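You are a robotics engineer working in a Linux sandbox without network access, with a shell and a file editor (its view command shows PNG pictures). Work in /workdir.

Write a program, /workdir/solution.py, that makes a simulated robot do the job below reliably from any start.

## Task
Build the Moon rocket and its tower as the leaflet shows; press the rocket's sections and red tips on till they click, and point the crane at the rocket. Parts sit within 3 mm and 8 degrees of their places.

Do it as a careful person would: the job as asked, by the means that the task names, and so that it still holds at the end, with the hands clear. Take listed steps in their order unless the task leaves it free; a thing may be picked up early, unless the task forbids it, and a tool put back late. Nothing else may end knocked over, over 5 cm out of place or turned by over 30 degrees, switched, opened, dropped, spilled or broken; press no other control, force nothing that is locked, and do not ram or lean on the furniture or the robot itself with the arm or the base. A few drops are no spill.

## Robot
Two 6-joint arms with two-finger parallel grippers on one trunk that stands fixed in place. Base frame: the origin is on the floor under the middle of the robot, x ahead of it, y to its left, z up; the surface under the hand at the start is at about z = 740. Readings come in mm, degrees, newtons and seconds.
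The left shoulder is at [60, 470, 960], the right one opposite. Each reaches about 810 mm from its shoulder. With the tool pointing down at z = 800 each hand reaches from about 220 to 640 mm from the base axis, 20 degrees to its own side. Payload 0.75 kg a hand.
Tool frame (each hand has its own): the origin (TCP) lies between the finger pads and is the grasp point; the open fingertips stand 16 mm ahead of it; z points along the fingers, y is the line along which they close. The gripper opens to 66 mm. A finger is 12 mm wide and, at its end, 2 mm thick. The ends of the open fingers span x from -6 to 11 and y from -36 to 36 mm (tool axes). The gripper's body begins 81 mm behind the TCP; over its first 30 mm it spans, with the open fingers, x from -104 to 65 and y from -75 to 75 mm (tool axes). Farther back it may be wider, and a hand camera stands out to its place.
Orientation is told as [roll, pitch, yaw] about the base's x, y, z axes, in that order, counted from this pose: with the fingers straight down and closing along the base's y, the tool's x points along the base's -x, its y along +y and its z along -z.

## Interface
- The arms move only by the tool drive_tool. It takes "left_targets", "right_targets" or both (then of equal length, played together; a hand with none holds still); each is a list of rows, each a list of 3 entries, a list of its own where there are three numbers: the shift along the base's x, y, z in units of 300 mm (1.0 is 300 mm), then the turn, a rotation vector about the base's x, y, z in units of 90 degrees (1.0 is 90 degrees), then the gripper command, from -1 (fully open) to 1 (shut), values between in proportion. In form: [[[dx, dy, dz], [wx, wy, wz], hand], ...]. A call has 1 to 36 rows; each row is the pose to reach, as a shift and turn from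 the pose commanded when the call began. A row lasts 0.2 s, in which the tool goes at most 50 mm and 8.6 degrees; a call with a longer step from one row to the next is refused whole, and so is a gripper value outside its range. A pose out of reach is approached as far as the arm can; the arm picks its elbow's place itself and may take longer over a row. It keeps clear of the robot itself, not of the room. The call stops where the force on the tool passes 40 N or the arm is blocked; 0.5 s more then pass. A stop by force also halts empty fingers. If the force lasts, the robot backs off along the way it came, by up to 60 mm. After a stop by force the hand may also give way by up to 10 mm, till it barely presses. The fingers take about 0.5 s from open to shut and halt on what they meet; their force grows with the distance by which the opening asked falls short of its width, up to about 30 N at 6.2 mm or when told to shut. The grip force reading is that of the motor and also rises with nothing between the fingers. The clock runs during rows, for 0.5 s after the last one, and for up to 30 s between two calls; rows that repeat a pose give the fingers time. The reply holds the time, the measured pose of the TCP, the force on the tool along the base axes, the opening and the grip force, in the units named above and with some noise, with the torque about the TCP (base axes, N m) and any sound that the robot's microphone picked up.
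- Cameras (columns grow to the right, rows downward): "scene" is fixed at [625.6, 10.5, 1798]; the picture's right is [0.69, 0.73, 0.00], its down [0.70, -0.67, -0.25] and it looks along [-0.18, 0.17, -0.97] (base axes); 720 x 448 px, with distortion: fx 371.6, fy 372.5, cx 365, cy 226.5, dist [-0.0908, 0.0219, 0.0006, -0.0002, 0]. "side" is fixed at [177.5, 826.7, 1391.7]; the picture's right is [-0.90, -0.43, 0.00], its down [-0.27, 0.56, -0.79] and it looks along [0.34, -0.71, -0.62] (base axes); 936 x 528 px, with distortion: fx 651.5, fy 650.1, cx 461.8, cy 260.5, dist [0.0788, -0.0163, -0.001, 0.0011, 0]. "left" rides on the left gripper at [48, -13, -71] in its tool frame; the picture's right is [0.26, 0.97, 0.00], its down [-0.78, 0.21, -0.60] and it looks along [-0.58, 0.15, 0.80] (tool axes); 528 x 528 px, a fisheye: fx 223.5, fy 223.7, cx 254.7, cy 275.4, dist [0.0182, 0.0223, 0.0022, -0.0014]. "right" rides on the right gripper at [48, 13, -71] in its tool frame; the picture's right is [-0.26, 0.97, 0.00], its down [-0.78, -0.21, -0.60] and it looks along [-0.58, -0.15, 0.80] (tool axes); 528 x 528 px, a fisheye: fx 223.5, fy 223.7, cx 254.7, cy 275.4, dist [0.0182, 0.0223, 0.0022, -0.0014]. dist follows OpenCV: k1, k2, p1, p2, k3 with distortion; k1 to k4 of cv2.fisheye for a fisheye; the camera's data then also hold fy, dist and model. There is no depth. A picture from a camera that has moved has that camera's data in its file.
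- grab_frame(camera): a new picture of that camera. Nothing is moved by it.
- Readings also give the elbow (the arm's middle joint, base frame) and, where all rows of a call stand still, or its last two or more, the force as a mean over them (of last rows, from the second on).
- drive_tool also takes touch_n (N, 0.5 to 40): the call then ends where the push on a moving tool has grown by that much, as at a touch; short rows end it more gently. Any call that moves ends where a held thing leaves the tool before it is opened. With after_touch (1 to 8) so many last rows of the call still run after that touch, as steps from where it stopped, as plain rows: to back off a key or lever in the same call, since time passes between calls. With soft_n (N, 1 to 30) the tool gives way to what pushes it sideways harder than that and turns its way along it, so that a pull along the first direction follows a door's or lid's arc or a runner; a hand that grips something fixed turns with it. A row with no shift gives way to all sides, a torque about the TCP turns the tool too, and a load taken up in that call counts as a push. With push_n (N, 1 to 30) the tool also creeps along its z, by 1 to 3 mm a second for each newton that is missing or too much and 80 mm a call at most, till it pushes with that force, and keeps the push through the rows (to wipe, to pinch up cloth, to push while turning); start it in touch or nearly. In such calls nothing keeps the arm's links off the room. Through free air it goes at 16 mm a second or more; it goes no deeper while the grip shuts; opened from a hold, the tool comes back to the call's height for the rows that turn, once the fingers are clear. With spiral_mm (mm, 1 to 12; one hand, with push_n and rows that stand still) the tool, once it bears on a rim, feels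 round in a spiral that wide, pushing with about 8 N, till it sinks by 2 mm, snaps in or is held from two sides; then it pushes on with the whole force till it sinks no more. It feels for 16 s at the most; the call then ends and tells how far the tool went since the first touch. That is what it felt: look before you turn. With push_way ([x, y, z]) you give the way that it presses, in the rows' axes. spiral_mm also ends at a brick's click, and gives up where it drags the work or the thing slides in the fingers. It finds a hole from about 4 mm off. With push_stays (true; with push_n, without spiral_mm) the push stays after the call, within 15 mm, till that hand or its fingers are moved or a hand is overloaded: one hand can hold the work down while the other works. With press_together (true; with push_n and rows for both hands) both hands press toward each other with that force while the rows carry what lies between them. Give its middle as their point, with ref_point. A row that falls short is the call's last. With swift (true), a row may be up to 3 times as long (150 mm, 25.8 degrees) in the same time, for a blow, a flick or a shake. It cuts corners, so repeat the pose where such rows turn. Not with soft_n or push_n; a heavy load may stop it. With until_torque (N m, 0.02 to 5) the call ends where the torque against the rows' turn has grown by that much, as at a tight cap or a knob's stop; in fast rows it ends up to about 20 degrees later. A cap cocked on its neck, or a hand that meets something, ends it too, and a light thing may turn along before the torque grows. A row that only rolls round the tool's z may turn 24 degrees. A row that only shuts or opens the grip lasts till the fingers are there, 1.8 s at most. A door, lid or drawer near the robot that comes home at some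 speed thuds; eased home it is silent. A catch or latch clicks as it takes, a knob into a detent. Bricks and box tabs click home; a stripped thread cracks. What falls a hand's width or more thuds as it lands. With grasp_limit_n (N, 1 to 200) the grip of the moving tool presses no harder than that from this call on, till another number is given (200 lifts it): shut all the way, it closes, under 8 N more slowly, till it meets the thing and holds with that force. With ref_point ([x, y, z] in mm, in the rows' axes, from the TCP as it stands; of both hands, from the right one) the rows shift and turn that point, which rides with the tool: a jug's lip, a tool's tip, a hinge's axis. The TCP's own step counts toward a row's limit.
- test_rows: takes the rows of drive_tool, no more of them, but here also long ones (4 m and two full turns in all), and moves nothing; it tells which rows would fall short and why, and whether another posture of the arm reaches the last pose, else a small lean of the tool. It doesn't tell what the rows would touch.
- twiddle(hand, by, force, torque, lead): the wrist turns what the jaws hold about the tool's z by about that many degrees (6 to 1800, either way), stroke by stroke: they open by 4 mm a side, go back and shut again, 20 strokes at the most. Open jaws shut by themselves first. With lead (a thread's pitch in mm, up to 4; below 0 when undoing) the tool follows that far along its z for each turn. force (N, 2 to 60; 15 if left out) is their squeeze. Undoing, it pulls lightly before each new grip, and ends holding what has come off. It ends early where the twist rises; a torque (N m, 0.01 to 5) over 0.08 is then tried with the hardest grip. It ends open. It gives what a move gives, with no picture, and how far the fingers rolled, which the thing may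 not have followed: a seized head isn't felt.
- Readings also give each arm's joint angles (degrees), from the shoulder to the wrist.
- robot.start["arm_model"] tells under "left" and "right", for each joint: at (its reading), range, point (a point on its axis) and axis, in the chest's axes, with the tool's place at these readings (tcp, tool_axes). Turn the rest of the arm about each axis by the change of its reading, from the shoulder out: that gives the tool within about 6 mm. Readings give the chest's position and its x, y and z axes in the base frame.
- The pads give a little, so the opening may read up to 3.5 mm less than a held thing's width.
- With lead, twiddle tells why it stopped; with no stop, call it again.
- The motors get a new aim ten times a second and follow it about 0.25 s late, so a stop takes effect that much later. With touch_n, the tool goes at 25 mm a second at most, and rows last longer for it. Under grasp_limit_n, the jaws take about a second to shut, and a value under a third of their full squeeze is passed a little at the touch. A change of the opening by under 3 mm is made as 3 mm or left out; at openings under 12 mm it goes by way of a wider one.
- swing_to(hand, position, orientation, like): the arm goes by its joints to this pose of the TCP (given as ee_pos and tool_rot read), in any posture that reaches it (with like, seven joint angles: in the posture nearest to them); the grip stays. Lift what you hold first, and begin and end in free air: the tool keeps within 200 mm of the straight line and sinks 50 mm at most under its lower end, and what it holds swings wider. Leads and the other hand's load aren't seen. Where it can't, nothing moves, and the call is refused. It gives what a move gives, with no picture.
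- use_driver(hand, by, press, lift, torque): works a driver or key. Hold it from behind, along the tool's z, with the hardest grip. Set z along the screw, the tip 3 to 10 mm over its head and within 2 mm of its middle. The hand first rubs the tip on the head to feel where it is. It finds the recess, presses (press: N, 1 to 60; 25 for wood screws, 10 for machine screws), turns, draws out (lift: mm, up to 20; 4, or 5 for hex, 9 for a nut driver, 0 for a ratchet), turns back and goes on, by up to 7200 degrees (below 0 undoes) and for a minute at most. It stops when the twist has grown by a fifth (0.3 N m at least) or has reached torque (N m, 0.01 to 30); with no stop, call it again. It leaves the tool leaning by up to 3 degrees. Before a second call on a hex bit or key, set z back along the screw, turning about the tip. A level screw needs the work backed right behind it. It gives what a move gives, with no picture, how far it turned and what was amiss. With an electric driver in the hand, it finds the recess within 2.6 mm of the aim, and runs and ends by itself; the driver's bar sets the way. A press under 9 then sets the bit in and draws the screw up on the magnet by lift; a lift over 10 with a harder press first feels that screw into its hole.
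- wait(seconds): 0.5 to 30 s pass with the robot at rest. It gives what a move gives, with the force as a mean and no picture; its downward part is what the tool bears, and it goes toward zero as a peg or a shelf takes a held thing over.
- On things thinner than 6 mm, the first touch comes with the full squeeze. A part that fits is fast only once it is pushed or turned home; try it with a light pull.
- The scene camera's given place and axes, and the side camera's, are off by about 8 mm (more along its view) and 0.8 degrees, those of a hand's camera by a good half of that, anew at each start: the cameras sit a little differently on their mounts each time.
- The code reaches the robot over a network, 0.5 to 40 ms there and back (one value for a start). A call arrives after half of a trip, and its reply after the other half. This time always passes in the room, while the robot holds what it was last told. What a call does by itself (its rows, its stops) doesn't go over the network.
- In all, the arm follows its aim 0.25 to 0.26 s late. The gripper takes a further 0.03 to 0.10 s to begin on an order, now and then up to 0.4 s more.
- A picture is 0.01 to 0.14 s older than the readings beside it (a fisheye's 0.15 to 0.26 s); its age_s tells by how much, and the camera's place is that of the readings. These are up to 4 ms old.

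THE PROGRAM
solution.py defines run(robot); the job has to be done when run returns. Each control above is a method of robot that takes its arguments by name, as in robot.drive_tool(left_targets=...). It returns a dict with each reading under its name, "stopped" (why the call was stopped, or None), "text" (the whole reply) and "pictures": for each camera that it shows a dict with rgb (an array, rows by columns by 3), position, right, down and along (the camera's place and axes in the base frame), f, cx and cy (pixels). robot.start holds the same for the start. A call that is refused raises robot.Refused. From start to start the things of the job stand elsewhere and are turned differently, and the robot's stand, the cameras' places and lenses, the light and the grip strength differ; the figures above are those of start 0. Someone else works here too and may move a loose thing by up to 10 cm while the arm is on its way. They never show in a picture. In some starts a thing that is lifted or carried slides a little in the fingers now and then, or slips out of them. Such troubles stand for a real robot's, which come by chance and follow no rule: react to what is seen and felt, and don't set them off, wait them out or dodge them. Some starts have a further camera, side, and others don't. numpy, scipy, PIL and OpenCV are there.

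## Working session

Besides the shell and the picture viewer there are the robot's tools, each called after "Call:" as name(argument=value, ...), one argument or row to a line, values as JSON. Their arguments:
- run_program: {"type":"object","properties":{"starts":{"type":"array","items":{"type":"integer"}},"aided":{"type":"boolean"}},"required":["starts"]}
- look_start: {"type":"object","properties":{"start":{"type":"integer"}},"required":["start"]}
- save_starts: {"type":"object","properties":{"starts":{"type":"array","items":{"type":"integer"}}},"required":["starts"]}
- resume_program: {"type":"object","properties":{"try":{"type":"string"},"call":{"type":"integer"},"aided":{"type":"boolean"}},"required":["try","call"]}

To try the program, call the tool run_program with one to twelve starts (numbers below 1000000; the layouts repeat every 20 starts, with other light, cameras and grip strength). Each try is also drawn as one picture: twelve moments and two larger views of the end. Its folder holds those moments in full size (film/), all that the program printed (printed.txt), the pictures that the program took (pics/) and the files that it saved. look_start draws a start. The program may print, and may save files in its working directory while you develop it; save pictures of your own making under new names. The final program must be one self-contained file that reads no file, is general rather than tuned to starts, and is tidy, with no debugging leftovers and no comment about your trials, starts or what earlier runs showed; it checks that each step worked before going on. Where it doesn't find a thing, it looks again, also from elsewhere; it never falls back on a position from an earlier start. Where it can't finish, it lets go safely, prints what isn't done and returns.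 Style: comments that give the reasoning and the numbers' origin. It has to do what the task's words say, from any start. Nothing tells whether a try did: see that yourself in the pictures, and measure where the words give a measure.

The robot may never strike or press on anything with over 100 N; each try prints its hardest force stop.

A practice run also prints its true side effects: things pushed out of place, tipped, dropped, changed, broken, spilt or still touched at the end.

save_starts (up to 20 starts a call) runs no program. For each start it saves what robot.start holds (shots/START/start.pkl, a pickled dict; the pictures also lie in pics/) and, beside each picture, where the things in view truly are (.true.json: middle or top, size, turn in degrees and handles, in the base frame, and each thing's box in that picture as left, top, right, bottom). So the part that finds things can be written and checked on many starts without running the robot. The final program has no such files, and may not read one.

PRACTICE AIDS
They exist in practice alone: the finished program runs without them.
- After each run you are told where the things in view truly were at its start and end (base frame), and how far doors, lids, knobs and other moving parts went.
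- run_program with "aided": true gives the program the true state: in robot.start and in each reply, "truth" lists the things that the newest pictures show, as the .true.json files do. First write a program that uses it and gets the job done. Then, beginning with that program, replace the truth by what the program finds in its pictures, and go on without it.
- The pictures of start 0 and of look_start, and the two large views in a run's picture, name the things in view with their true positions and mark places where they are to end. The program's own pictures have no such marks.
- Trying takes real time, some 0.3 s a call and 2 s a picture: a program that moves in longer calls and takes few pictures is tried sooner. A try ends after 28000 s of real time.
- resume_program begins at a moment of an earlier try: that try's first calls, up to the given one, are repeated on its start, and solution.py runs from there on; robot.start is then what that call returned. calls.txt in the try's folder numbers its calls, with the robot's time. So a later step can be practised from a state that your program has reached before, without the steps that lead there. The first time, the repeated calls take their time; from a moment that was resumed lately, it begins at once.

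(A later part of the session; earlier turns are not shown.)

```bash
cd /workdir; cat src/k_build.py
```

```text
# ------------------------------------------------------------------ building

class Builder(Surveyor):
    ROUNDS = 12  # carries and mishaps that one step may take before the job is given up
    HARDEST = 36  # N; push fits take up to about 25, and the joints' friction some more

    def __init__(self, robot):
        super().__init__(robot)
        self.groups = leaflet_steps()
        self.origin = None  # where the held part was taken from
        self.arranged = np.eye(4)  # where the pad was when its place was last judged
        self.shaken = False  # whether there is a sign that something built has come apart

    def heard(self, word):
        return sum(sound.count(word) for sound in self.sounds)

    def lose(self, part, why):
        if part not in self.lost:
            self.lost.append(part)
        return Mishap(f"the {part.name} {why}")

    # -------------------------------------------------------------- the pad

    def arrange_pad(self):
        """Draws the empty pad a little nearer or turns it, if a place on it is all but out of both hands' reach.

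        It is moved no more than need be, and stays well within the 50 mm and 30 degrees that the task allows."""
        def costs(place):
            pad = Body("pad", self.pad.shape, place)
            return rehearse(list(self.outlines.values()), pad, self.trays, self.loose, self.obstacles)

        def clear(place):
            skin = apply(place, self.pad.shape.skin(10))
            return all(body.distance(skin).min() > 8 for body in self.things + self.obstacles if body is not self.pad)

        here = self.pad.T
        best = costs(here), here
        # 7 is the cost of a second carry and an awkward posture, 11 that of a third carry as well.
        for bearable, far, angle in (7, 28, 20), (11, 42, 24):
            if best[0].max() > bearable:
                places = [shift(far * x, far * y) @ here @ turn("z", yaw)
                          for x, y in ((0, 0), (-1, 0), (-0.6, 0.8), (-0.6, -0.8)) for yaw in (0, angle, -angle)][1:]
                rivals = [(costs(place), place) for place in places if clear(place)]
                rival = min(rivals, key=lambda way: norm(way[0]), default=best)
                best = rival if norm(rival[0]) < norm(best[0]) - 1 else best
        if best[1] is not here:
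            self.draw_pad(best[1])
        self.arranged = self.pad.T

    def draw_pad(self, place):
        """Slides the pad over the table by the rocket's square peg, which is 18.2 mm wide."""
        holds = [shift(ROCKET_X) @ on_tiptoe(turn("z", heading) @ turn("y", -tilt) @ TOOL_DOWN, PAD_TOP + 2.5)
                 for heading in range(45, 360, 90) for tilt in (0, 12, 24, 34, 43)]
        ends = np.array([shift(z=40) @ self.pad.T, place])
        arm, hold = min(itertools.product(self.arms, holds),
                        key=lambda way: strain(way[0], ends @ way[1]).sum() + way[1][2, 2] * 3)
        self.work_with(arm)
        arm.opening = 36
        self.travel(arm, shift(z=40) @ self.pad.T @ hold)
        for height in (14, 0):
            self.look(self.shoot(arm))
            if self.pad in self.lost:
                raise Mishap("the pad has been moved")
            self.move(arm, shift(z=height) @ self.pad.T @ hold, 5, rest=2, free=height > 0)
        self.correct(arm, self.pad.T @ hold, 1.5, 3)
        self.grip(arm, 0)
        grasp, gripped = inverse(self.pad.T) @ arm.T, 14 < arm.width < 22
        if gripped:
            self.move(arm, place @ grasp, 3, rest=2, free=False)
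            drawn = arm.T @ inverse(grasp)
            self.pad.T = self.arranged = upright(*drawn[:2, 3], TABLE_Z, yaw_of(drawn))
        self.grip(arm, 36)
        self.move(arm, shift(z=40) @ arm.T, 5)
        self.loosen(self.pad, 5)
        self.scout(arm, self.pad.T[:3, 3], self.VIEWS[1:3], (24, 9, 3), 2000)
        if not gripped or self.pad in self.lost:
            raise Mishap("the pad didn't come along")

    # -------------------------------------------------------------- taking a part

    def sight(self, arm, part, doubt):
        """Makes sure that a loose part is still about where it was, and refines its pose."""
        before = part.local
        fit = self.look(self.shoot(arm), {part: resting_spread(part, doubt)}, (8 + 3 * doubt, 4), 600)
        share, count = fit.seen(part)
        if share < self.MISSED and count > 25:
            part.local = before
            raise self.lose(part, "isn't where it was")

    def recognise(self, arm, part):
        """Takes a first near look at a part, and at those round it.

        From afar a fin, or a part that lies, looks much the same at several headings, so these are all tried."""
        picture, before = self.shoot(arm), part.T
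        share = self.look(picture, {part: resting_spread(part, 3)}, (17, 4), 600).seen(part)[0]
        rivals, middle = [(share + 0.03, part.T)], shift(*apply(before, self.finders[part.name].centre))
        for angle in range(30, 360, 30) if lies(part) else [180] * (part.name == "fin"):
            part.T = middle @ turn("z", angle) @ inverse(middle) @ before
            fit = Fit([picture], self.things, [part], {part: resting_spread(part, 3)}, reach=(17, 4), guesses=600)
            rivals.append((fit.seen(part)[0], part.T))
        share, part.T = max(rivals, key=lambda rival: rival[0])
        if share < self.FOUND:
            part.T = before
            raise self.lose(part, "isn't where it was")
        if norm(gap(before, part.T)[3:]) > np.radians(25):
            raise Mishap(f"the {part.name} faces another way")
        self.check_on_others(picture, part)
        if any(body in self.loose and norm(body.T[:2, 3] - part.T[:2, 3]) < 200 for body in self.lost):
            raise Mishap(f"something near the {part.name} has been moved")

    def holds(self, arm):
        """The pads give by up to 3.5 mm, and empty fingers shut to about nothing."""
        return abs(arm.width + 1.5 - KINDS[arm.held.name].width) < 5 and arm.width > 1.2

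    def inspect(self, arm, doubt, base=None):
        """Makes sure that the part is still in the fingers, and finds how it sits there and where its base is."""
        part, picture = arm.held, self.shoot(arm)
        if not self.holds(arm):
            raise Mishap(f"the {part.name} isn't in the fingers")
        before = part.local
        for size, reach, guesses, least in (doubt, (9, 3), 300, self.FOUND), (7, (30, 9, 3), 3000, self.MISSED):
            # The pads let it slide between them and swivel about their line, but little else.
            free = {part: spread_about(arm.T @ GRIP_POINT, part.T, size, 0.3, size, 0.4, 1.5 * size, 0.4)}
            # A built part stands a little off its place, by the play of all joints below it.
            fit = self.look(picture, {**free, **({base: spread(0.4, 0.4, 0.2)} if base else {})}, reach, guesses)
            if fit.seen(part)[0] > least or fit.seen(part)[1] < 15:
                return fit
            part.local = before
        raise Mishap(f"the {part.name} has shifted in the fingers")

    def take(self, part, leg):
        arm, kind = leg.arm, KINDS[part.name]

        def above(height):
            return leaned(arm, shift(0, 0, height) @ part.T @ leg.hold, part.T[:3, 3] + (0, 0, height))

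        part.T = part.T @ leg.spin
        arm.opening = kind.opening
        self.travel(arm, above(leg.rise + 25))
        self.recognise(arm, part)
        self.move(arm, above(leg.rise), 8, rest=2)
        self.sight(arm, part, 1)
        self.correct(arm, above(leg.rise), (kind.opening - kind.width) / 5, 4)
        try:
            self.move(arm, above(1), 5, rest=2, free=False, touch_n=14)
            # Friction may keep the hand up to 6 mm high; a fingertip that lands on the part keeps it 11 or more.
            if arm.T[2, 3] > above(9)[2, 3]:
                raise self.lose(part, "was in the fingers' way")
            self.sight(arm, part, 0.6)
        except Mishap:
            self.move(arm, shift(0, 0, leg.rise) @ arm.T, 5, free=False)
            raise
        self.correct(arm, above(0), 1.5)
        self.grip(arm, 0, kind.force)
        if part.parent in self.trays:  # the light tray follows a part that the fingers pull aside, above all a fin
            self.loosen(part.parent, 3 if part.name == "fin" else 1.5)
        self.origin, arm.held = part.T, part
        part.attach(arm)
        # Shutting has centred the part between the fingers and squared it to them.
        miss = gap(inverse(leg.hold @ GRIP_POINT), inverse(GRIP_POINT) @ part.local)
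        swivel = GRIP_POINT @ pose(axes=rotation((0, miss[4], 0))) @ inverse(leg.hold @ GRIP_POINT)
        grip = (leg.hold @ GRIP_POINT)[:3, 3]
        part.local = shift(*(apply(part.local, grip) - apply(swivel, grip)) * (1, 0, 1)) @ swivel
        if not self.holds(arm):
            self.release(arm, self.origin, None, leg.rise)
            raise self.lose(part, "wasn't gripped")
        self.move(arm, leaned(arm, shift(0, 0, 20) @ arm.T, part.T[:3, 3] + (0, 0, 20)), 5, rest=2)
        self.inspect(arm, 1.2)

    # -------------------------------------------------------------- putting it down

    def let_go(self, arm, T, parent):
        """Opens the fingers; the part is then taken to be at T."""
        part, arm.held = arm.held, None
        self.grip(arm, KINDS[part.name].opening)
        part.attach(parent)
        part.T = T

    def release(self, arm, T, parent, rise):
        """Lets go of the part and lifts the fingers clear of it."""
        self.let_go(arm, T, parent)
        self.move(arm, leaned(arm, shift(0, 0, rise) @ arm.T, T[:3, 3] + (0, 0, rise)), 5, rest=2)

    def price(self, arm, place, rise):
        """How awkward it is to bring the held part down to a pose as it now sits in the fingers (inf: impossible)."""
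        part, outline = arm.held, self.outlines[arm]
        tools = [shift(0, 0, height) @ place @ inverse(part.local) for height in (3, rise)]
        others = [body for body in self.things + self.obstacles if body is not part]
        room = min(outline.room(arm.angles(tool), KINDS[part.name].opening, others) for tool in tools)
        return strain(arm, np.array(tools)).max() + 8 * (1 - min(room, 1)) ** 2 if room > outline.LEAST / 2 else np.inf

    def set_down(self, arm, spot, rise):
        part = arm.held

        def above(height):
            return leaned(arm, shift(0, 0, height) @ spot @ inverse(part.local), spot[:3, 3] + (0, 0, height))

        self.travel(arm, above(25))
        with contextlib.suppress(Mishap):  # it is lowered till it bears, however it sits
            self.inspect(arm, 2.5)
        self.move(arm, above(5), 6)
        self.correct(arm, above(5), 2, 1)
        self.move(arm, above(-2), 1.5, free=False)
        self.press(arm, above(0), 8, lambda: part.T[2, 3] < spot[2, 3] + 1)
        self.release(arm, pose((*part.T[:2, 3], spot[2, 3]), spot[:3, :3]), None, rise)
        self.settle_on_floor(part)
        self.sight(arm, part, 1.5)

    def put_away(self, arm):
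        """Frees a hand after a mishap, by setting its part down where that is easiest."""
        part, kind = arm.held, KINDS[arm.held.name]
        if not self.holds(arm):
            floor = floor_under(self.landmarks, part.T[None, :2, 3])[0][0]
            self.release(arm, upright(*part.T[:2, 3], floor), None, 10)
            self.lose(part, "has slipped out")
            return
        others = [body for body in self.things + self.obstacles if body is not part]
        spots = [rest.T @ spin for rest in resting_places(self.landmarks, others, kind) for spin in kind.spins]
        spots += [self.origin] * (part.name != "fin")  # a fin might miss its narrow holder
        spots.sort(key=lambda spot: strain(arm, spot @ inverse(part.local)) + norm(spot[:3, 3] - part.T[:3, 3]) / 300)
        rise = kind.shape.high[2] + 22 - inverse(part.local)[2, 3]
        spot = next((spot for spot in spots[:300] if self.price(arm, spot, rise) < 6), self.origin)
        self.set_down(arm, spot, max(rise, 35))

    def mount(self, leg):
        """Brings the held part onto its peg or into its slot, presses it home and lets go."""
        arm, part, step = leg.arm, leg.arm.held, leg.station.step
        base, offset = step.ground(self.pad), np.zeros(2)

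        def seat(aside=0.0):
            return base.T @ shift(aside) @ step.local @ leg.end_spin

        def above(height, aside=0.0):
            place = shift(*offset, height) @ seat(aside)
            return leaned(arm, place @ inverse(part.local), place[:3, 3])

        def height():
            return part.T[2, 3] - seat()[2, 3]

        def entered():
            # That is deeper than the bevels of peg and socket allow for a miss. A catch holds a part up to 4 mm high.
            return height() < max(step.entry - 3.2, 4.1)

        def look(doubt):
            fit = self.inspect(arm, doubt, base if step.base else None)
            if self.pad in self.lost:
                raise Mishap("the pad has been moved")
            if step.base and self.missed(fit, base):
                self.shaken = True
                raise Mishap(f"the {step.base.title} isn't in its place")

        self.sounds.clear()
        self.travel(arm, above(step.entry + 25, step.aside))
        look(2.5)
        if self.price(arm, seat(), step.entry + 8) == np.inf:
            raise Mishap(f"the {part.name} sits too far askew in the fingers")
        self.move(arm, above(step.entry + 4, step.aside), 6, rest=2)
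        # A tall part sways in the fingers when it is stirred, and with its foot hidden its lean is seen a degree or
        # two off. So each further try also lands it a little ahead of the seat or behind it.
        for ahead, *radii in (0, 1.2), (-1.5, 1.2, 2.2), (1.5, 1.2, 2.2), (-3, 1.5, 2.8), (3, 1.5, 2.8), (0, 1.8, 3.5):
            look(0.8)
            offset[:] = ahead * np.cross(arm.T[:3, 1], (0, 0, 1))[:2]
            self.correct(arm, above(step.entry + 3.5), 0.9, 3)
            self.move(arm, above(step.entry - 6), 1.5, free=False)
            self.press(arm, above(0), 8, entered)
            for radius in radii:
                if not entered():
                    self.stir(arm, above(step.entry - 1), radius, 6)
                    self.press(arm, above(0), 8, entered)
            if entered() and height() > 4.1:
                self.move(arm, above(0), 2.5, free=False)
                self.press(arm, above(0), 16, lambda: height() < 3.5)
            # The fits are loose: what is left of the way, the part slides by its own weight.
            if entered() and height() < 5.5:
                # A part that lands on its peg's rim can swivel in the fingers, which feels as if it had gone in.
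                with contextlib.suppress(Mishap):  # a white part before a white one may show too few edges to tell
                    self.inspect(arm, 3)
                if lean_of(part.T) < 9:
                    break
            self.move(arm, above(step.entry + 6), 3, rest=2, free=False)
        else:
            raise Mishap(f"the {step.title} didn't find its seat")
        self.loosen(self.pad, 0.7)
        tool = above(0)
        self.let_go(arm, seat(), base)
        if step.clicks:
            self.press_home(arm, part, tool)
        self.move(arm, leaned(arm, shift(0, 0, leg.end_rise) @ tool, part.T[:3, 3] + (0, 0, leg.end_rise)), 5, rest=2)
        self.confirm(arm, part, step)

    def clicked(self):
        """Whether the part has clicked, and any joint below that the jerk popped open has clicked shut again."""
        return self.heard("snap") + self.heard("click") > self.heard("pop")

    def press_home(self, arm, part, tool):
        """Presses a part on till it clicks: with the fingertips on its shoulder, since the pads slide at 15 N or so."""
        kind = KINDS[part.name]
        height, opening = kind.neck
        play = max(kind.shape.distance(np.array([(0, opening / 2, height + 3.5)]))[0], 0)
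        stance = on_tiptoe(inverse(part.T) @ tool, height)

        def poised(clear):
            place = shift(0, 0, clear) @ part.T
            return leaned(arm, place @ stance, place[:3, 3])

        for _ in range(5):
            if self.clicked():
                break
            self.move(arm, poised(3.5), 5, rest=2)
            if self.missed(self.look(self.shoot(arm), {part: spread(0.5, 0.5, 0.5)}), part):
                break
            self.correct(arm, poised(3.5), 1.2, 3)
            self.grip(arm, opening, kind.force)
            if play:
                self.correct(arm, poised(3.5), 1.5)
                self.move(arm, poised(-1.5), 1.5, free=False)
            # Pushing down from where the fingertips have landed bends the stack least, unless they hold its neck aside.
            aside = (inverse(arm.T) @ poised(0))[1, 3]
            line = arm.T @ shift(y=aside - np.clip(aside, -play, play))
            # A wider shoulder forgives more. Fingers that have squeezed themselves up a tip's cone would slide off it.
            if norm((line - poised(0))[:2, 3]) < 1.5 + 0.07 * opening and arm.T[2, 3] < poised(7)[2, 3]:
                self.press(arm, line, self.HARDEST, lambda: self.clicked() or arm.T[2, 3] < poised(-7.5)[2, 3])
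            self.grip(arm, kind.opening)

    def confirm(self, arm, part, step):
        """Looks whether a part that was let go is in its place; if not, it counts as loose again.

        From above, a picture tells a height only to some 7 mm; the finer test was the one by touch."""
        seat = part.local
        share, count = self.look(self.shoot(arm), {part: spread(1, 1, 3, 1, 1)}, (14, 3), 600).seen(part)
        if count > 25 and share < self.MISSED:
            raise self.lose(part, "isn't in its place")
        if step.clicks and self.clicked():
            step.fast = True
        elif gap(seat, part.local)[2] > 10:
            raise Mishap(f"the {step.title} isn't home")
        part.local, step.part = step.local, part
        self.loose.remove(part)

    # -------------------------------------------------------------- the whole job

    def audit(self):
        """Looks the built parts over. One that is gone counts as loose again, and so does what stood on it."""
        middle = self.pad.T[:3, 3]
        pictures = self.scout(self.nearest_arm(middle), middle, ((330, -30, 25), (330, 30, 25)))
        self.sounds.clear()
        self.shaken, gone = self.pad in self.lost, []
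        if self.shaken:
            raise Mishap("the pad has been moved")
        for step in itertools.chain(*self.groups):
            if step.part:
                fit = Fit(pictures, self.things, [step.part], {step.part: spread(1, 1, 1)}, reach=(5, 3))
                fit.undo()
                if self.missed(fit, step.part) or step.base in gone:
                    gone.append(step)
                    self.loose.append(step.part)
                    self.lost.append(step.part)
                    step.part, step.fast = None, False
        if gone:
            raise Mishap(f"the {gone[0].title} isn't in its place any more")

    def advance(self, steps, chance):
        """Makes one carry toward any of these steps."""
        if not any(part.name == steps[0].name for part in self.loose):
            self.search([steps[0].name], self.pad.T[:3, 3])
        _, leg, part = next_carry(list(self.outlines.values()), self.landmarks, self.things + self.obstacles,
                                  self.loose, [step.station(self.pad) for step in steps], chance)
        if leg is None:
            raise self.lose(part, "can't be brought to its place by either hand")
        self.work_with(leg.arm)
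        self.take(part, leg)
        if leg.station.step:
            self.mount(leg)
        else:
            self.set_down(leg.arm, leg.station.T @ leg.end_spin, leg.end_rise)

    def free_hands(self):
        for arm in self.arms:
            if arm.held:
                self.put_away(arm)

    def due(self):
        """The steps that may come next."""
        return next(filter(None, ([step for step in group if step.part is None] for group in self.groups)), [])

    def build(self):
        rounds, surveyed = collections.Counter(), False
        for arm in self.arms:
            self.take_command(arm)
        while True:
            task = tuple(self.due())
            rounds[task] += 1
            if rounds[task] > self.ROUNDS:
                raise Mishap("one step has failed too often")
            try:
                self.free_hands()
                # When a step keeps failing, one part may have been taken for another.
                surveyed &= rounds[task] != self.ROUNDS // 2
                if not surveyed:
                    self.survey()
                    surveyed = True
                self.recover()
                if self.shaken or self.heard("thud") or not self.due():
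                    self.audit()
                if not self.due():
                    return
                if not self.built() and rounds[task] < 5 and norm((self.pad.T - self.arranged)[:3, 3]) > 15:
                    self.arrange_pad()
                self.advance(self.due(), 0.4 * max(rounds[task] - 3, 0))
            except (Mishap, self.robot.Refused) as mishap:
                print(f"Trying again: {mishap}.")
            except Exception as error:  # a fit that breaks down, say; what is known of the table is then in doubt
                print(f"Trying again: {error!r}.")
                surveyed = False

    def withdraw(self):
        """Sets down what is held and takes both hands clear, as far as that can be done."""
        for action in [self.free_hands] + [functools.partial(self.park, arm) for arm in self.arms]:
                action()


def run(robot):
    builder = Builder(robot)
    try:
        builder.build()
    except Mishap as mishap:
        print(f"Giving up: {mishap}.")
    builder.withdraw()
    undone = [step.title + (" (no click was heard)" if step.part else "")
              for step in itertools.chain(*builder.groups) if step.part is None or step.clicks and not step.fast]
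    print("Not done: " + ", ".join(undone) if undone else "The rocket and its tower are built.")
```

```bash
cd /workdir; cat src/f_rig.py; cat src/g_plan.py
```

```text
# ------------------------------------------------------------------ the robot and what it knows

class Rig:
    """Both arms and the things on the table, kept in step with the pictures.

    One covariance covers the errors of both arms and the places of the landmarks (pad and trays),
    so that every picture of a landmark also calibrates the arm that took it."""

    TRIM = 3.5  # mm; the arm is as stiff as 4 N/mm along its length, and its friction holds back up to about 10 N

    def __init__(self, robot):
        self.robot, self.reply, self.cut_short = robot, robot.start, False
        self.arms = [Arm(hand, robot.start) for hand in ("left", "right")]
        self.sounds = []
        self.begin_with([])

    def take_command(self, arm):
        """Rows count from the commanded pose, which no reading tells; a swing to a pose just above makes it known."""
        place, angles = np.add(self.reply[arm.hand + "_ee_pos"], (0, 0, 15)), list(self.reply[arm.hand + "_tool_rot"])
        with contextlib.suppress(self.robot.Refused):  # the guess at the command is good to some mm, so it will do
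            self.reply = self.robot.swing_to(hand=arm.hand, position=list(place), orientation=angles,
                                             like=list(self.reply[arm.hand + "_joint angles"]))
            arm.read(self.reply)
            arm.take_over(tool_pose(place, angles), sure=True)

    def begin_with(self, landmarks):
        """Starts afresh from landmarks that were seen from afar, and may all be up to 25 mm off the same way."""
        self.things, self.landmarks, size = list(landmarks), landmarks, len(Arm.DOUBT)
        self.states = {arm: k * size + np.arange(size) for k, arm in enumerate(self.arms)}
        self.states.update({body: 2 * size + 3 * k + np.arange(3) for k, body in enumerate(landmarks)})
        self.covariance = np.diag(np.r_[Arm.DOUBT, Arm.DOUBT, np.zeros(3 * len(landmarks))] ** 2)
        self.covariance[2 * size:, 2 * size:] = np.kron(np.ones((len(landmarks),) * 2), np.diag([12, 12, 0]) ** 2)
        for body in landmarks:
            self.loosen(body, 5)

    def loosen(self, landmark, doubt):
        """Allows for a landmark having shifted by doubt (mm), and turned by as much at 150 mm from its middle."""
        self.covariance[self.states[landmark], self.states[landmark]] += np.square([doubt, doubt, doubt / 150])

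    def forget(self, arm, way):
        """The remainder of an arm's error is another one after a way (mm) of 150 or so.

        The other errors are let to wander a little too, or many pictures from one place would make them too sure."""
        states, kept = self.states[arm][Arm.REMAINDER], np.exp(-(way / 150) ** 2)
        arm.error[Arm.REMAINDER] *= kept
        arm.bias *= 0.5 + kept / 2
        self.covariance[states] *= kept
        self.covariance[:, states] *= kept
        self.covariance[states, states] += (1.02 - kept ** 2) * Arm.DOUBT[Arm.REMAINDER] ** 2
        self.covariance[self.states[arm], self.states[arm]] += (0.004 * Arm.DOUBT) ** 2

    def shoot(self, arm):
        picture = Picture(self.robot.grab_frame(camera=arm.hand)["pictures"][arm.hand])
        arm.locate(picture.read @ inverse(arm.given_mount))
        return arm.mounted(picture)

    def fit(self, picture, wanted, free=None, reach=(6, 3), guesses=0):
        """Fits the arms, the landmarks and the free things to a picture; accept() or undo() must follow."""
        root = np.linalg.cholesky(self.covariance)
        linked = {arm: arm.sensitivity() @ root[self.states[arm]] for arm in self.arms}
        linked.update({body: np.eye(6)[:, [0, 1, 5]] @ root[self.states[body]] for body in self.landmarks})
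        return Fit([picture], self.things, wanted, free or {}, linked, reach, guesses)

    def accept(self, fit):
        root, size = np.linalg.cholesky(self.covariance), len(self.covariance)
        self.covariance = root @ np.linalg.inv(fit.information)[:size, :size] @ root.T
        for arm in self.arms:
            arm.error += root[self.states[arm]] @ fit.x[:size]
            arm.locate()

    def drive(self, arm, poses, rest=0, **options):
        """Commands poses, in as many calls as it takes; a stop ends them."""
        poses, start = poses + poses[-1:] * rest, arm.T
        for first in range(0, len(poses), 36):
            batch = poses[first:first + 36]
            self.reply = self.robot.drive_tool(**{arm.hand + "_targets": [arm.row(T) for T in batch]}, **options)
            arm.command = batch[-1]
            self.sounds += [line for line in self.reply["text"].splitlines() if line.startswith("heard")]
            self.cut_short = bool(self.reply["stopped"]) or "out of reach" in self.reply["text"]
            if self.cut_short:
                break
        for each in self.arms:
            each.read(self.reply)
        if self.cut_short:  # the robot then holds the hand where it is, by a command that can only be guessed
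            arm.take_over(arm.chain.frames(arm.q + arm.lead(arm.q, 0))[2], sure=False)
        step = gap(start, arm.T)
        self.forget(arm, norm(step[:3]) + 200 * norm(step[3:]))
        arm.locate()

    def follow(self, arm, path, rest=1, free=True, **options):
        """Runs through joint angles. A way that ends in free air tells how far the command must lead the joints."""
        self.drive(arm, arm.commands(path), rest, **options)
        if free and not self.cut_short:
            # Most of what one move misses by is chance, so only a part of it is learned.
            arm.bias += 0.45 * (arm.chain.angles(arm.command) - arm.q - arm.lead(arm.q, arm.slack) - arm.bias)

    def move(self, arm, goal, stride=20, rest=1, free=True, **options):
        self.follow(arm, arm.line(arm.T, goal, stride), rest, free, **options)

    def grip(self, arm, opening, force=200):
        arm.opening = opening
        self.drive(arm, [arm.command], 2, grasp_limit_n=force)

    def bear(self, arm, line, force):
        """Commands the hand onto the upright through a pose, at its present height, pushing down with a force (N)."""
        q = arm.angles(shift(0, 0, arm.T[2, 3] - line[2, 3]) @ line)
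        steps = np.linspace(arm.chain.angles(arm.command), q + arm.lead(q, 0) + force * arm.yielding(), 4)[1:]
        self.drive(arm, [arm.chain.frames(step)[2] for step in steps], 1)

    def press(self, arm, line, most, done):
        """Pushes down along the upright through a pose, harder and harder up to most (N) or until done(), and lets up.

        As the push changes, the joints' friction lets the hand stray by some mm, and the stack leans with it.
        A click then jerks the stack and unlatches a joint below, so each stray is made up for before the next step."""
        trim, force = np.zeros(2), 0

        def push():
            self.bear(arm, shift(*trim) @ line, force)
            stray = (arm.T - line)[:2, 3]
            trim[:] = np.clip(trim - 0.8 * stray, -self.TRIM, self.TRIM)
            return norm(stray)

        # The robot would stop at a reading of 40 N.
        while force < most and not done() and norm(arm.force) < 34:
            force += 4
            for _ in range(3):
                if push() < 0.7 or done():
                    break
        while force > 0:
            trim *= max(force - 8, 0) / force
            force = max(force - 8, 0)
            push()

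    def stir(self, arm, centre, radius, force):
        """Takes the tool out from a pose, round it and back while it bears down, for a part to drop into its hole."""
        angles = np.radians(np.arange(0, 481, 24))
        radii = radius * np.minimum(np.minimum(angles, angles[::-1]) / np.radians(72), 1)
        path = arm.angles(np.array([shift(r * np.cos(a), r * np.sin(a)) @ centre for a, r in zip(angles, radii)]))
        self.drive(arm, arm.commands(path, force), 1)
# ------------------------------------------------------------------ planning

GRIP_POINT = shift(2, 0, 6)  # the middle of the pads' ends, in the tool's frame
FINGER_GAP = 8.0  # between each open finger and the part: thrice the usual error of an approach
STRETCH = 0.983  # of the arm's length; the elbow is then bent by 21 degrees
ROUND = 15  # a round part is tried at headings this far apart


class Kind:
    """How the parts of one shape are handled.

    period is the turn that leaves the shape the same, width its size between the fingers,
    grips the points (x, z) for the middle of the pads, headings the ways that the hand may face; force is the grip (N).
    neck is the height of a shoulder that the fingertips can push on, and their opening there."""

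    def __init__(self, name, period, width, grips, headings=(0,), force=24, neck=None):
        self.name, self.shape, self.period, self.width = name, SHAPES[name], period, width
        self.force, self.neck = force, neck
        self.opening = min(OPEN, width + 2 * FINGER_GAP)
        self.skin = self.shape.skin(6)
        self.spins = np.array([turn("z", angle) for angle in range(0, 360, period)])
        tilts = [sign * tilt for tilt in (12, 24, 34, 43, 49, 54, 62, 75, 90, 105) for sign in (1, -1)] + [0]
        # The first grip is the surest, and an upright hand sees the pad best and presses straightest.
        options = [(0.2 * rank, grip, heading) for rank, grip in enumerate(grips) for heading in headings]
        options = list(itertools.product(options, tilts))
        self.holds = np.array([upright(x, 0, z, heading) @ turn("y", -tilt) @ TOOL_DOWN @ inverse(GRIP_POINT)
                               for (_, (x, z), heading), tilt in options])
        self.costs = np.array([cost + 0.4 * (tilt / 45) ** 2 for (cost, _, _), tilt in options])


KINDS = {kind.name: kind for kind in (
    Kind("tail", 90, 60.2, [(0, 23)], range(0, 90, ROUND)),
    Kind("fin", 360, 3.8, [(4, 25), (10, 22), (16, 18)], (0, 180), force=200),
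    Kind("first", ROUND, 50.2, [(0, 60), (0, 70)], neck=(80.4, 27)),
    Kind("booster", ROUND, 26, [(0, 80), (0, 91)]),
    Kind("tip", ROUND, 26, [(0, 13)], force=19, neck=(15, 13)),  # a thin shell: the full squeeze of 30 N can shatter it
    Kind("ring", ROUND, 50.2, [(0, 14)], neck=(16.2, 27)),
    Kind("second", ROUND, 50.2, [(0, 34)], neck=(56.6, 21)),
    Kind("third", ROUND, 35, [(0, 21)], neck=(39.6, 17)),
    Kind("capsule", ROUND, 25, [(0, 15)], neck=(27.3, 10)),
    Kind("escape", ROUND, 14.8, [(0, 14)], neck=(11.2, 9.5)),
    Kind("tower", 90, 26.4, [(0, 80), (0, 92)]),
    Kind("crane", 360, 26, [(0, 19), (-7, 20), (-13, 21), (-19, 21)], (0, 180)),
)}


class Outline:
    """An arm's hand and forearm as points, to measure how much room they have.

    Room is the distance from the nearest thing as a share of what is comfortable:
    5 mm for the fingers and what they carry, 15 mm for the rest, whose size is less well known."""

    LEAST = 0.4

    def __init__(self, arm):
        self.arm = arm
        y = -13 * arm.side
        self.body = Shape([box(*span, "hand") for span in (
            (-35, 25, -80, 80, -103, -72), (-30, 30, -20, 20, -135, -103),  # the fingers' rail, the motor
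            (25, 63, y - 12, y + 12, -95, -75),  # the camera
            (-122, -77, -22, 22, -142, -92), (-77, -30, -22, 22, -142, -100),  # an unused camera, its bracket
            (-45, 25, -40, 40, -220, -135))]).skin(9)  # the wrist
        blade, knuckle = FINGERS[1]
        self.finger = np.vstack([blade.skin(4), knuckle.skin(8)])
        self.forearm = Shape([box(0, arm.chain.fore, -30, 30, -30, 30, "hand")]).skin(20)

    def room(self, q, opening, bodies, load=np.zeros((0, 3)), between=None):
        """The room at the joint angles q. load are points that ride with the tool, between a body amid the fingers."""
        joints, axes, _ = self.arm.chain.frames(q + self.arm.error[:6])
        finger = self.finger + (0, opening / 2, 0)
        points = np.vstack([apply(self.arm.tool_at(q), np.vstack([finger, finger * (1, -1, 1), load, self.body])),
                            apply(pose(joints[2], np.c_[axes[3], axes[1], np.cross(axes[3], axes[1])]), self.forearm)])
        comfort = np.where(np.arange(len(points)) < 2 * len(finger) + len(load), 5.0, 15.0)
        room = ((points[:, 2] - TABLE_Z) / comfort).min()
        if between:
            room = min(room, between.distance(points[comfort > 5]).min() / 10)
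        for body in bodies:
            local = apply(inverse(body.T), points)
            near = np.all((local > body.shape.low - 45) & (local < body.shape.high + 45), axis=1)
            if near.any():
                room = min(room, (body.shape.distance(local[near]) / comfort[near]).min())
        return room


def strain(arm, tools):
    """How awkward tool poses are for an arm: 0 for an easy one, inf for one that it can't take."""
    q, stretch = arm.angles(tools), arm.chain.stretch(tools)
    # What lies just beyond a comfortable stretch is reached by leaning the hand; that lifts the upper arm too.
    q[..., 1] -= np.radians(300) * np.clip(stretch - STRETCH, 0, 0.012)
    spare = np.degrees(np.minimum(q - arm.chain.limits[:, 0], arm.chain.limits[:, 1] - q))
    roll, pitch, spin = np.moveaxis(np.degrees(q[..., 3:]), -1, 0)
    # A straight elbow or wrist is singular: small shifts of the tool then need large turns.
    cost = (np.maximum(stretch - 0.9, 0) / 0.065) ** 3 + (np.maximum(stretch - STRETCH, 0) / 0.005) ** 2 \
        + (np.maximum(32 - pitch, 0) / 12) ** 2 + 0.5 * (roll / 90) ** 2 + 0.3 * (spin / 150) ** 2
    possible = (stretch < 1.008) & (stretch > 0.4) & (pitch > 14) & np.all(spare > (5, 1.5, 2, 12, 5, 12), axis=-1)
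    return np.where(possible, cost, np.inf)


def leaned(arm, tool, pivot, most=3.5):
    """The tool's pose, leaned about a point toward the shoulder if the arm would be too straight.

    3.5 degrees is what the play of a peg or slot takes while it is only just entered."""
    wrist = arm.chain.wrist(tool)
    excess = norm(wrist) * (1 - STRETCH / arm.chain.stretch(tool))
    axis = np.cross(wrist, wrist + arm.chain.shoulder - pivot) * (1, 1, 0)
    angle = np.clip(excess * norm(wrist) / (norm(axis) + 1), 0, np.radians(most))
    return pose(pivot, rotation(unit(axis) * angle)) @ shift(*-pivot) @ tool


def on_tiptoe(tool, height):
    """The tool's pose, shifted for the lowest corners of its fingers to be on the z axis at some height."""
    end = apply(tool, FINGER_END)
    lowest = end[:, 2].min()
    return shift(*-end[end[:, 2] < lowest + 3, :2].mean(0), height - lowest) @ tool


class Station:
    """A pose that a part may be put at or taken from, coming straight down by rise (mm)."""

    def __init__(self, T, rise, step=None):
        self.T, self.rise, self.step = T, rise, step


class Leg:
    """The first carry of a series: an arm takes a part in this hold and puts it at a station, on its way to a goal.

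    At each end, spin is the turn of the part's shape that is meant, and rise the height at which the hand is free."""

    def __init__(self, planner, series):
        take, put = series[:2]
        _, arm, hold, _ = take
        self.arm, self.hold = planner.outlines[arm].arm, planner.kind.holds[hold]
        self.station, self.goal = planner.stations[put[0]], planner.stations[series[-1][0]]
        self.spin, self.end_spin = (planner.kind.spins[end[3]] for end in (take, put))
        self.rise, self.end_rise = (planner.rises[end[0], hold, end[3]] for end in (take, put))


class Planner:
    """Finds the cheapest series of carries that brings a part to one of its goals.

    A part that no one hand can both take and fit is set down on the way and taken anew.
    Postures are priced all at once; the slow test for room is made only for those on the cheapest series."""

    LEG_COST = 4.0  # a further carry is about as risky as the most awkward posture

    def __init__(self, outlines, part, goals, rests, bodies, chance=0.0):
        """chance adds so much at random to the costs, lest a series that has failed be tried over and over."""
        self.outlines, self.kind = outlines, KINDS[part.name]
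        self.bodies = [body for body in bodies if body is not part]
        self.stations = [Station(part.T, 0)] + goals + rests
        self.goals = np.arange(len(goals)) + 1
        kind, places = self.kind, np.array([station.T for station in self.stations])
        self.tools = places[:, None, None] @ kind.spins @ kind.holds[:, None]  # station, hold, spin
        # The hand has to get high enough for the fingertips to clear the part, or for the part to clear its peg.
        tops = np.array([apply(T, kind.skin)[:, 2].max() for T in places])
        self.rises = np.maximum(tops[:, None, None] + 22 - self.tools[..., 2, 3],
                                np.array([station.rise for station in self.stations])[:, None, None])
        raised = self.tools.copy()
        raised[..., 2, 3] += self.rises
        self.costs = np.stack([np.maximum(strain(outline.arm, self.tools), strain(outline.arm, raised))
                               for outline in outlines], 1) + kind.costs[:, None] / 2  # station, arm, hold, spin
        self.costs += chance * np.random.default_rng().random(self.costs.shape[:3])[..., None]
        for k, outline in enumerate(outlines):
            corners = outline.body[ConvexHull(outline.body).vertices]
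            lowest = (self.tools[..., 2, :3] @ corners.T).min(-1) + self.tools[..., 2, 3]
            self.costs[:, k][lowest < TABLE_Z + 6] = np.inf
        self.tested = np.zeros(self.costs.shape, bool)
        self.least = self.costs.min(-1)

    def test(self, index):
        station, arm, hold, spin = index
        outline, tool = self.outlines[arm], self.tools[station, hold, spin]
        part, room = Body(self.kind.name, self.kind.shape, self.stations[station].T), 1.0
        # The test begins 3 mm up, since the fingertips are meant to come close to what a low part stands on.
        for height in np.linspace(3, self.rises[station, hold, spin], 3):
            q = outline.arm.angles(leaned(outline.arm, shift(0, 0, height) @ tool, part.T[:3, 3] + (0, 0, height)))
            room = min(room, outline.room(q, self.kind.opening, self.bodies, between=part))
            if room < outline.LEAST:
                break
        self.costs[index] += 8 * (1 - room) ** 2 if room >= outline.LEAST else np.inf
        self.tested[index] = True
        self.least[index[:3]] = self.costs[index[:3]].min()

    def cheapest(self):
        """The cost and the takes and puts (station, arm, hold, spin) of the cheapest series of up to three carries."""
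        least = self.least.reshape(len(self.stations), -1)
        reached, trail, best = np.r_[0, np.full(len(least) - 1, np.inf)], [], (np.inf, [])
        for _ in range(3):
            taken = reached[:, None] + least
            put = taken.min(0) + least + self.LEG_COST
            trail.insert(0, (taken.argmin(0), put.argmin(1)))
            reached = put.min(1)
            station = self.goals[reached[self.goals].argmin()]
            if reached[station] < best[0]:
                best = reached[station], []
                for came_from, carried_by in trail:
                    way = np.unravel_index(carried_by[station], self.least.shape[1:])
                    ends = came_from[carried_by[station]], station
                    best[1][:0] = [(end, *way, self.costs[(end, *way)].argmin()) for end in ends]
                    station = ends[0]
            reached[self.goals] = np.inf
        return best

    def plan(self):
        """What the cheapest series with room enough costs beyond one easy carry, and its first carry (or None)."""
        for _ in range(3000):
            cost, series = self.cheapest()
            untested = [index for index in series if not self.tested[index]]
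            if not series:
                break
            if not untested:
                return cost - self.LEG_COST, Leg(self, series)
            for index in untested:
                self.test(index)
        return np.inf, None


def floor_under(landmarks, spots):
    """The height of the flat surface under spots (x, y), and how far each is from the nearest edge of one."""
    height, margin = np.full(len(spots), TABLE_Z), np.full(len(spots), np.inf)
    for body in landmarks:
        floor = body.shape.solids[0].corners.max(0)
        beyond = (abs((spots - body.T[:2, 3]) @ body.T[:2, :2]) - floor[:2]).max(1)
        height[beyond < 0] += floor[2]
        margin = np.minimum(margin, abs(beyond))
    return height, margin


def lattice(low, high, spacing):
    return np.stack(np.meshgrid(*(np.arange(a, b, spacing) for a, b in zip(low, high))), -1).reshape(-1, 2)


def resting_places(landmarks, things, kind, lying=None):
    """Free, flat spots between and on the landmarks, where a part can be stood, or be laid as it lies at a pose."""
    attitudes = [turn("z", yaw) for yaw in range(0, kind.period, 30)]
    foot, wide = norm(kind.skin[kind.skin[:, 2] < 1, :2]).max(), kind.shape.radius_xy
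    if lying is not None:
        centred = pose(axes=lying[:3, :3]) @ shift(*-kind.shape.middle)
        attitudes += [upright(0, 0, -apply(centred, kind.skin)[:, 2].min(), yaw) @ centred for yaw in range(0, 360, 45)]
        foot = wide = max(wide, kind.shape.radius)
    outline = ConvexHull(np.vstack([apply(body.T, body.shape.solids[0].corners)[:, :2] for body in landmarks]))
    grid = lattice(outline.min_bound, outline.max_bound, 12)
    grid = grid[(grid @ outline.equations[:, :2].T + outline.equations[:, 2]).max(1) < -foot]
    height, margin = floor_under(landmarks, grid)
    spots, flat = np.c_[grid, height], margin > foot + 10
    for body in things:
        solids = [solid for solid in body.shape.solids if solid.corners[:, 2].max() > PAD_TOP + 1] \
            if body in landmarks else body.shape.solids
        for solid, height in itertools.product(solids, (3, 10)):
            flat &= solid.distance(apply(inverse(body.T), spots + (0, 0, height))) > wide + 14
    chosen = []
    for spot in spots[flat]:
        if all(norm(spot - other) > 30 for other in chosen):
            chosen.append(spot)
    return [Station(shift(*spot) @ attitude, 15) for spot in chosen for attitude in attitudes]


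def next_carry(outlines, landmarks, bodies, loose, goals, chance=0.0):
    """The cost of the best way to any of these goals, its first carry (None if there is no way) and its part."""
    kind, plans = KINDS[goals[0].step.name], []
    for part in (part for part in loose if part.name == kind.name):
        free = [goal for goal in goals if all(other is part or norm((other.T - goal.T)[:3, 3]) > 25 for other in loose)]
        others = [body for body in bodies if body is not part]
        rests = resting_places(landmarks, others, kind, part.T if lies(part) else None)
        plans.append((*(Planner(outlines, part, free, rests, bodies, chance).plan() if free else (np.inf, None)), part))
    # A part that lies has the fewest ways to a place, so it gets first choice.
    return min(plans, key=lambda plan: (plan[1] is None, not lies(plan[2]), plan[0]))


def route(outline, goal, bodies):
    """Joint angles that take the hand and its load up, across and down to a pose, or None.

    The way is as low as there is room for; where going over things won't do, it leads round them."""
    arm = outline.arm
    load = apply(arm.held.local, KINDS[arm.held.name].skin) if arm.held else np.zeros((0, 3))
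    bodies = [body for body in bodies if not body.rides(arm)]

    def room(path):
        return min(outline.room(q, max(arm.width, arm.opening), bodies, load) for q in path)

    def column(T, top, lean):
        """Poses from T up to a height. Where the arm would get too straight, the hand is leaned and then drawn in."""
        longest = max(STRETCH * (arm.chain.upper + arm.chain.fore), norm(arm.chain.wrist(T)))
        yield T
        for rise in np.linspace(0, top - T[2, 3], 2 + int((top - T[2, 3]) / 40))[1:]:
            high = leaned(arm, shift(0, 0, rise) @ T, T[:3, 3] + (0, 0, rise), min(lean, rise / 5))
            wrist = arm.chain.wrist(high)
            inward = max(norm(wrist[:2]) - np.sqrt(max(longest ** 2 - wrist[2] ** 2, 1)), 0)
            yield shift(*-inward * unit(wrist[:2])) @ high

    def through(poses):
        return [q for start, end in zip(poses, poses[1:]) for q in arm.line(start, end, 20)]

    way, options = unit(goal[:2, 3] - arm.T[:2, 3]), [(0.3, None)]
    asides, extras = (0, 130, -130, 240, -240), (0, 20, 45, 75, 110, 150, 200, 260, 320)
    for lean, aside, extra in itertools.product((0, 12), asides, extras):
        rising, landing = (list(column(T, max(arm.T[2, 3], goal[2, 3]) + extra, lean)) for T in (arm.T, goal))
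        up, down = through(rising), through(landing[::-1])
        corners = [up[-1], arm.feasible(arm.angles(landing[-1]))]
        if lean and min(q[4] for q in corners) < np.radians(14):  # the wrist would be all but straight
            continue
        if aside:
            middle = shift(-aside * way[1], aside * way[0]) @ arm.tool_at(np.mean(corners, 0))
            if strain(arm, middle) > 6:
                continue
            corners.insert(1, arm.angles(middle))
        # The arm trails its command, so it would cut the corners if their rows weren't repeated.
        across = [q for start, end in zip(corners, corners[1:]) for q in [start] + arm.sweep(start, end)]
        fine = across + [(a + b) / 2 for a, b in zip(across, across[1:])]
        # Fast travel wants more than twice the room of slow work; the ways up and down begin where it is tight.
        margin = min(room(fine) / 2.4, room(up[1:] + down[:-1] + across[:1]) / 0.8)
        options.append((margin, up + across + across[-1:] + down))
        if margin >= 1 or (aside and max(option[0] for option in options) > 0.6):
            break
    return max(options, key=lambda option: option[0])[1]
```

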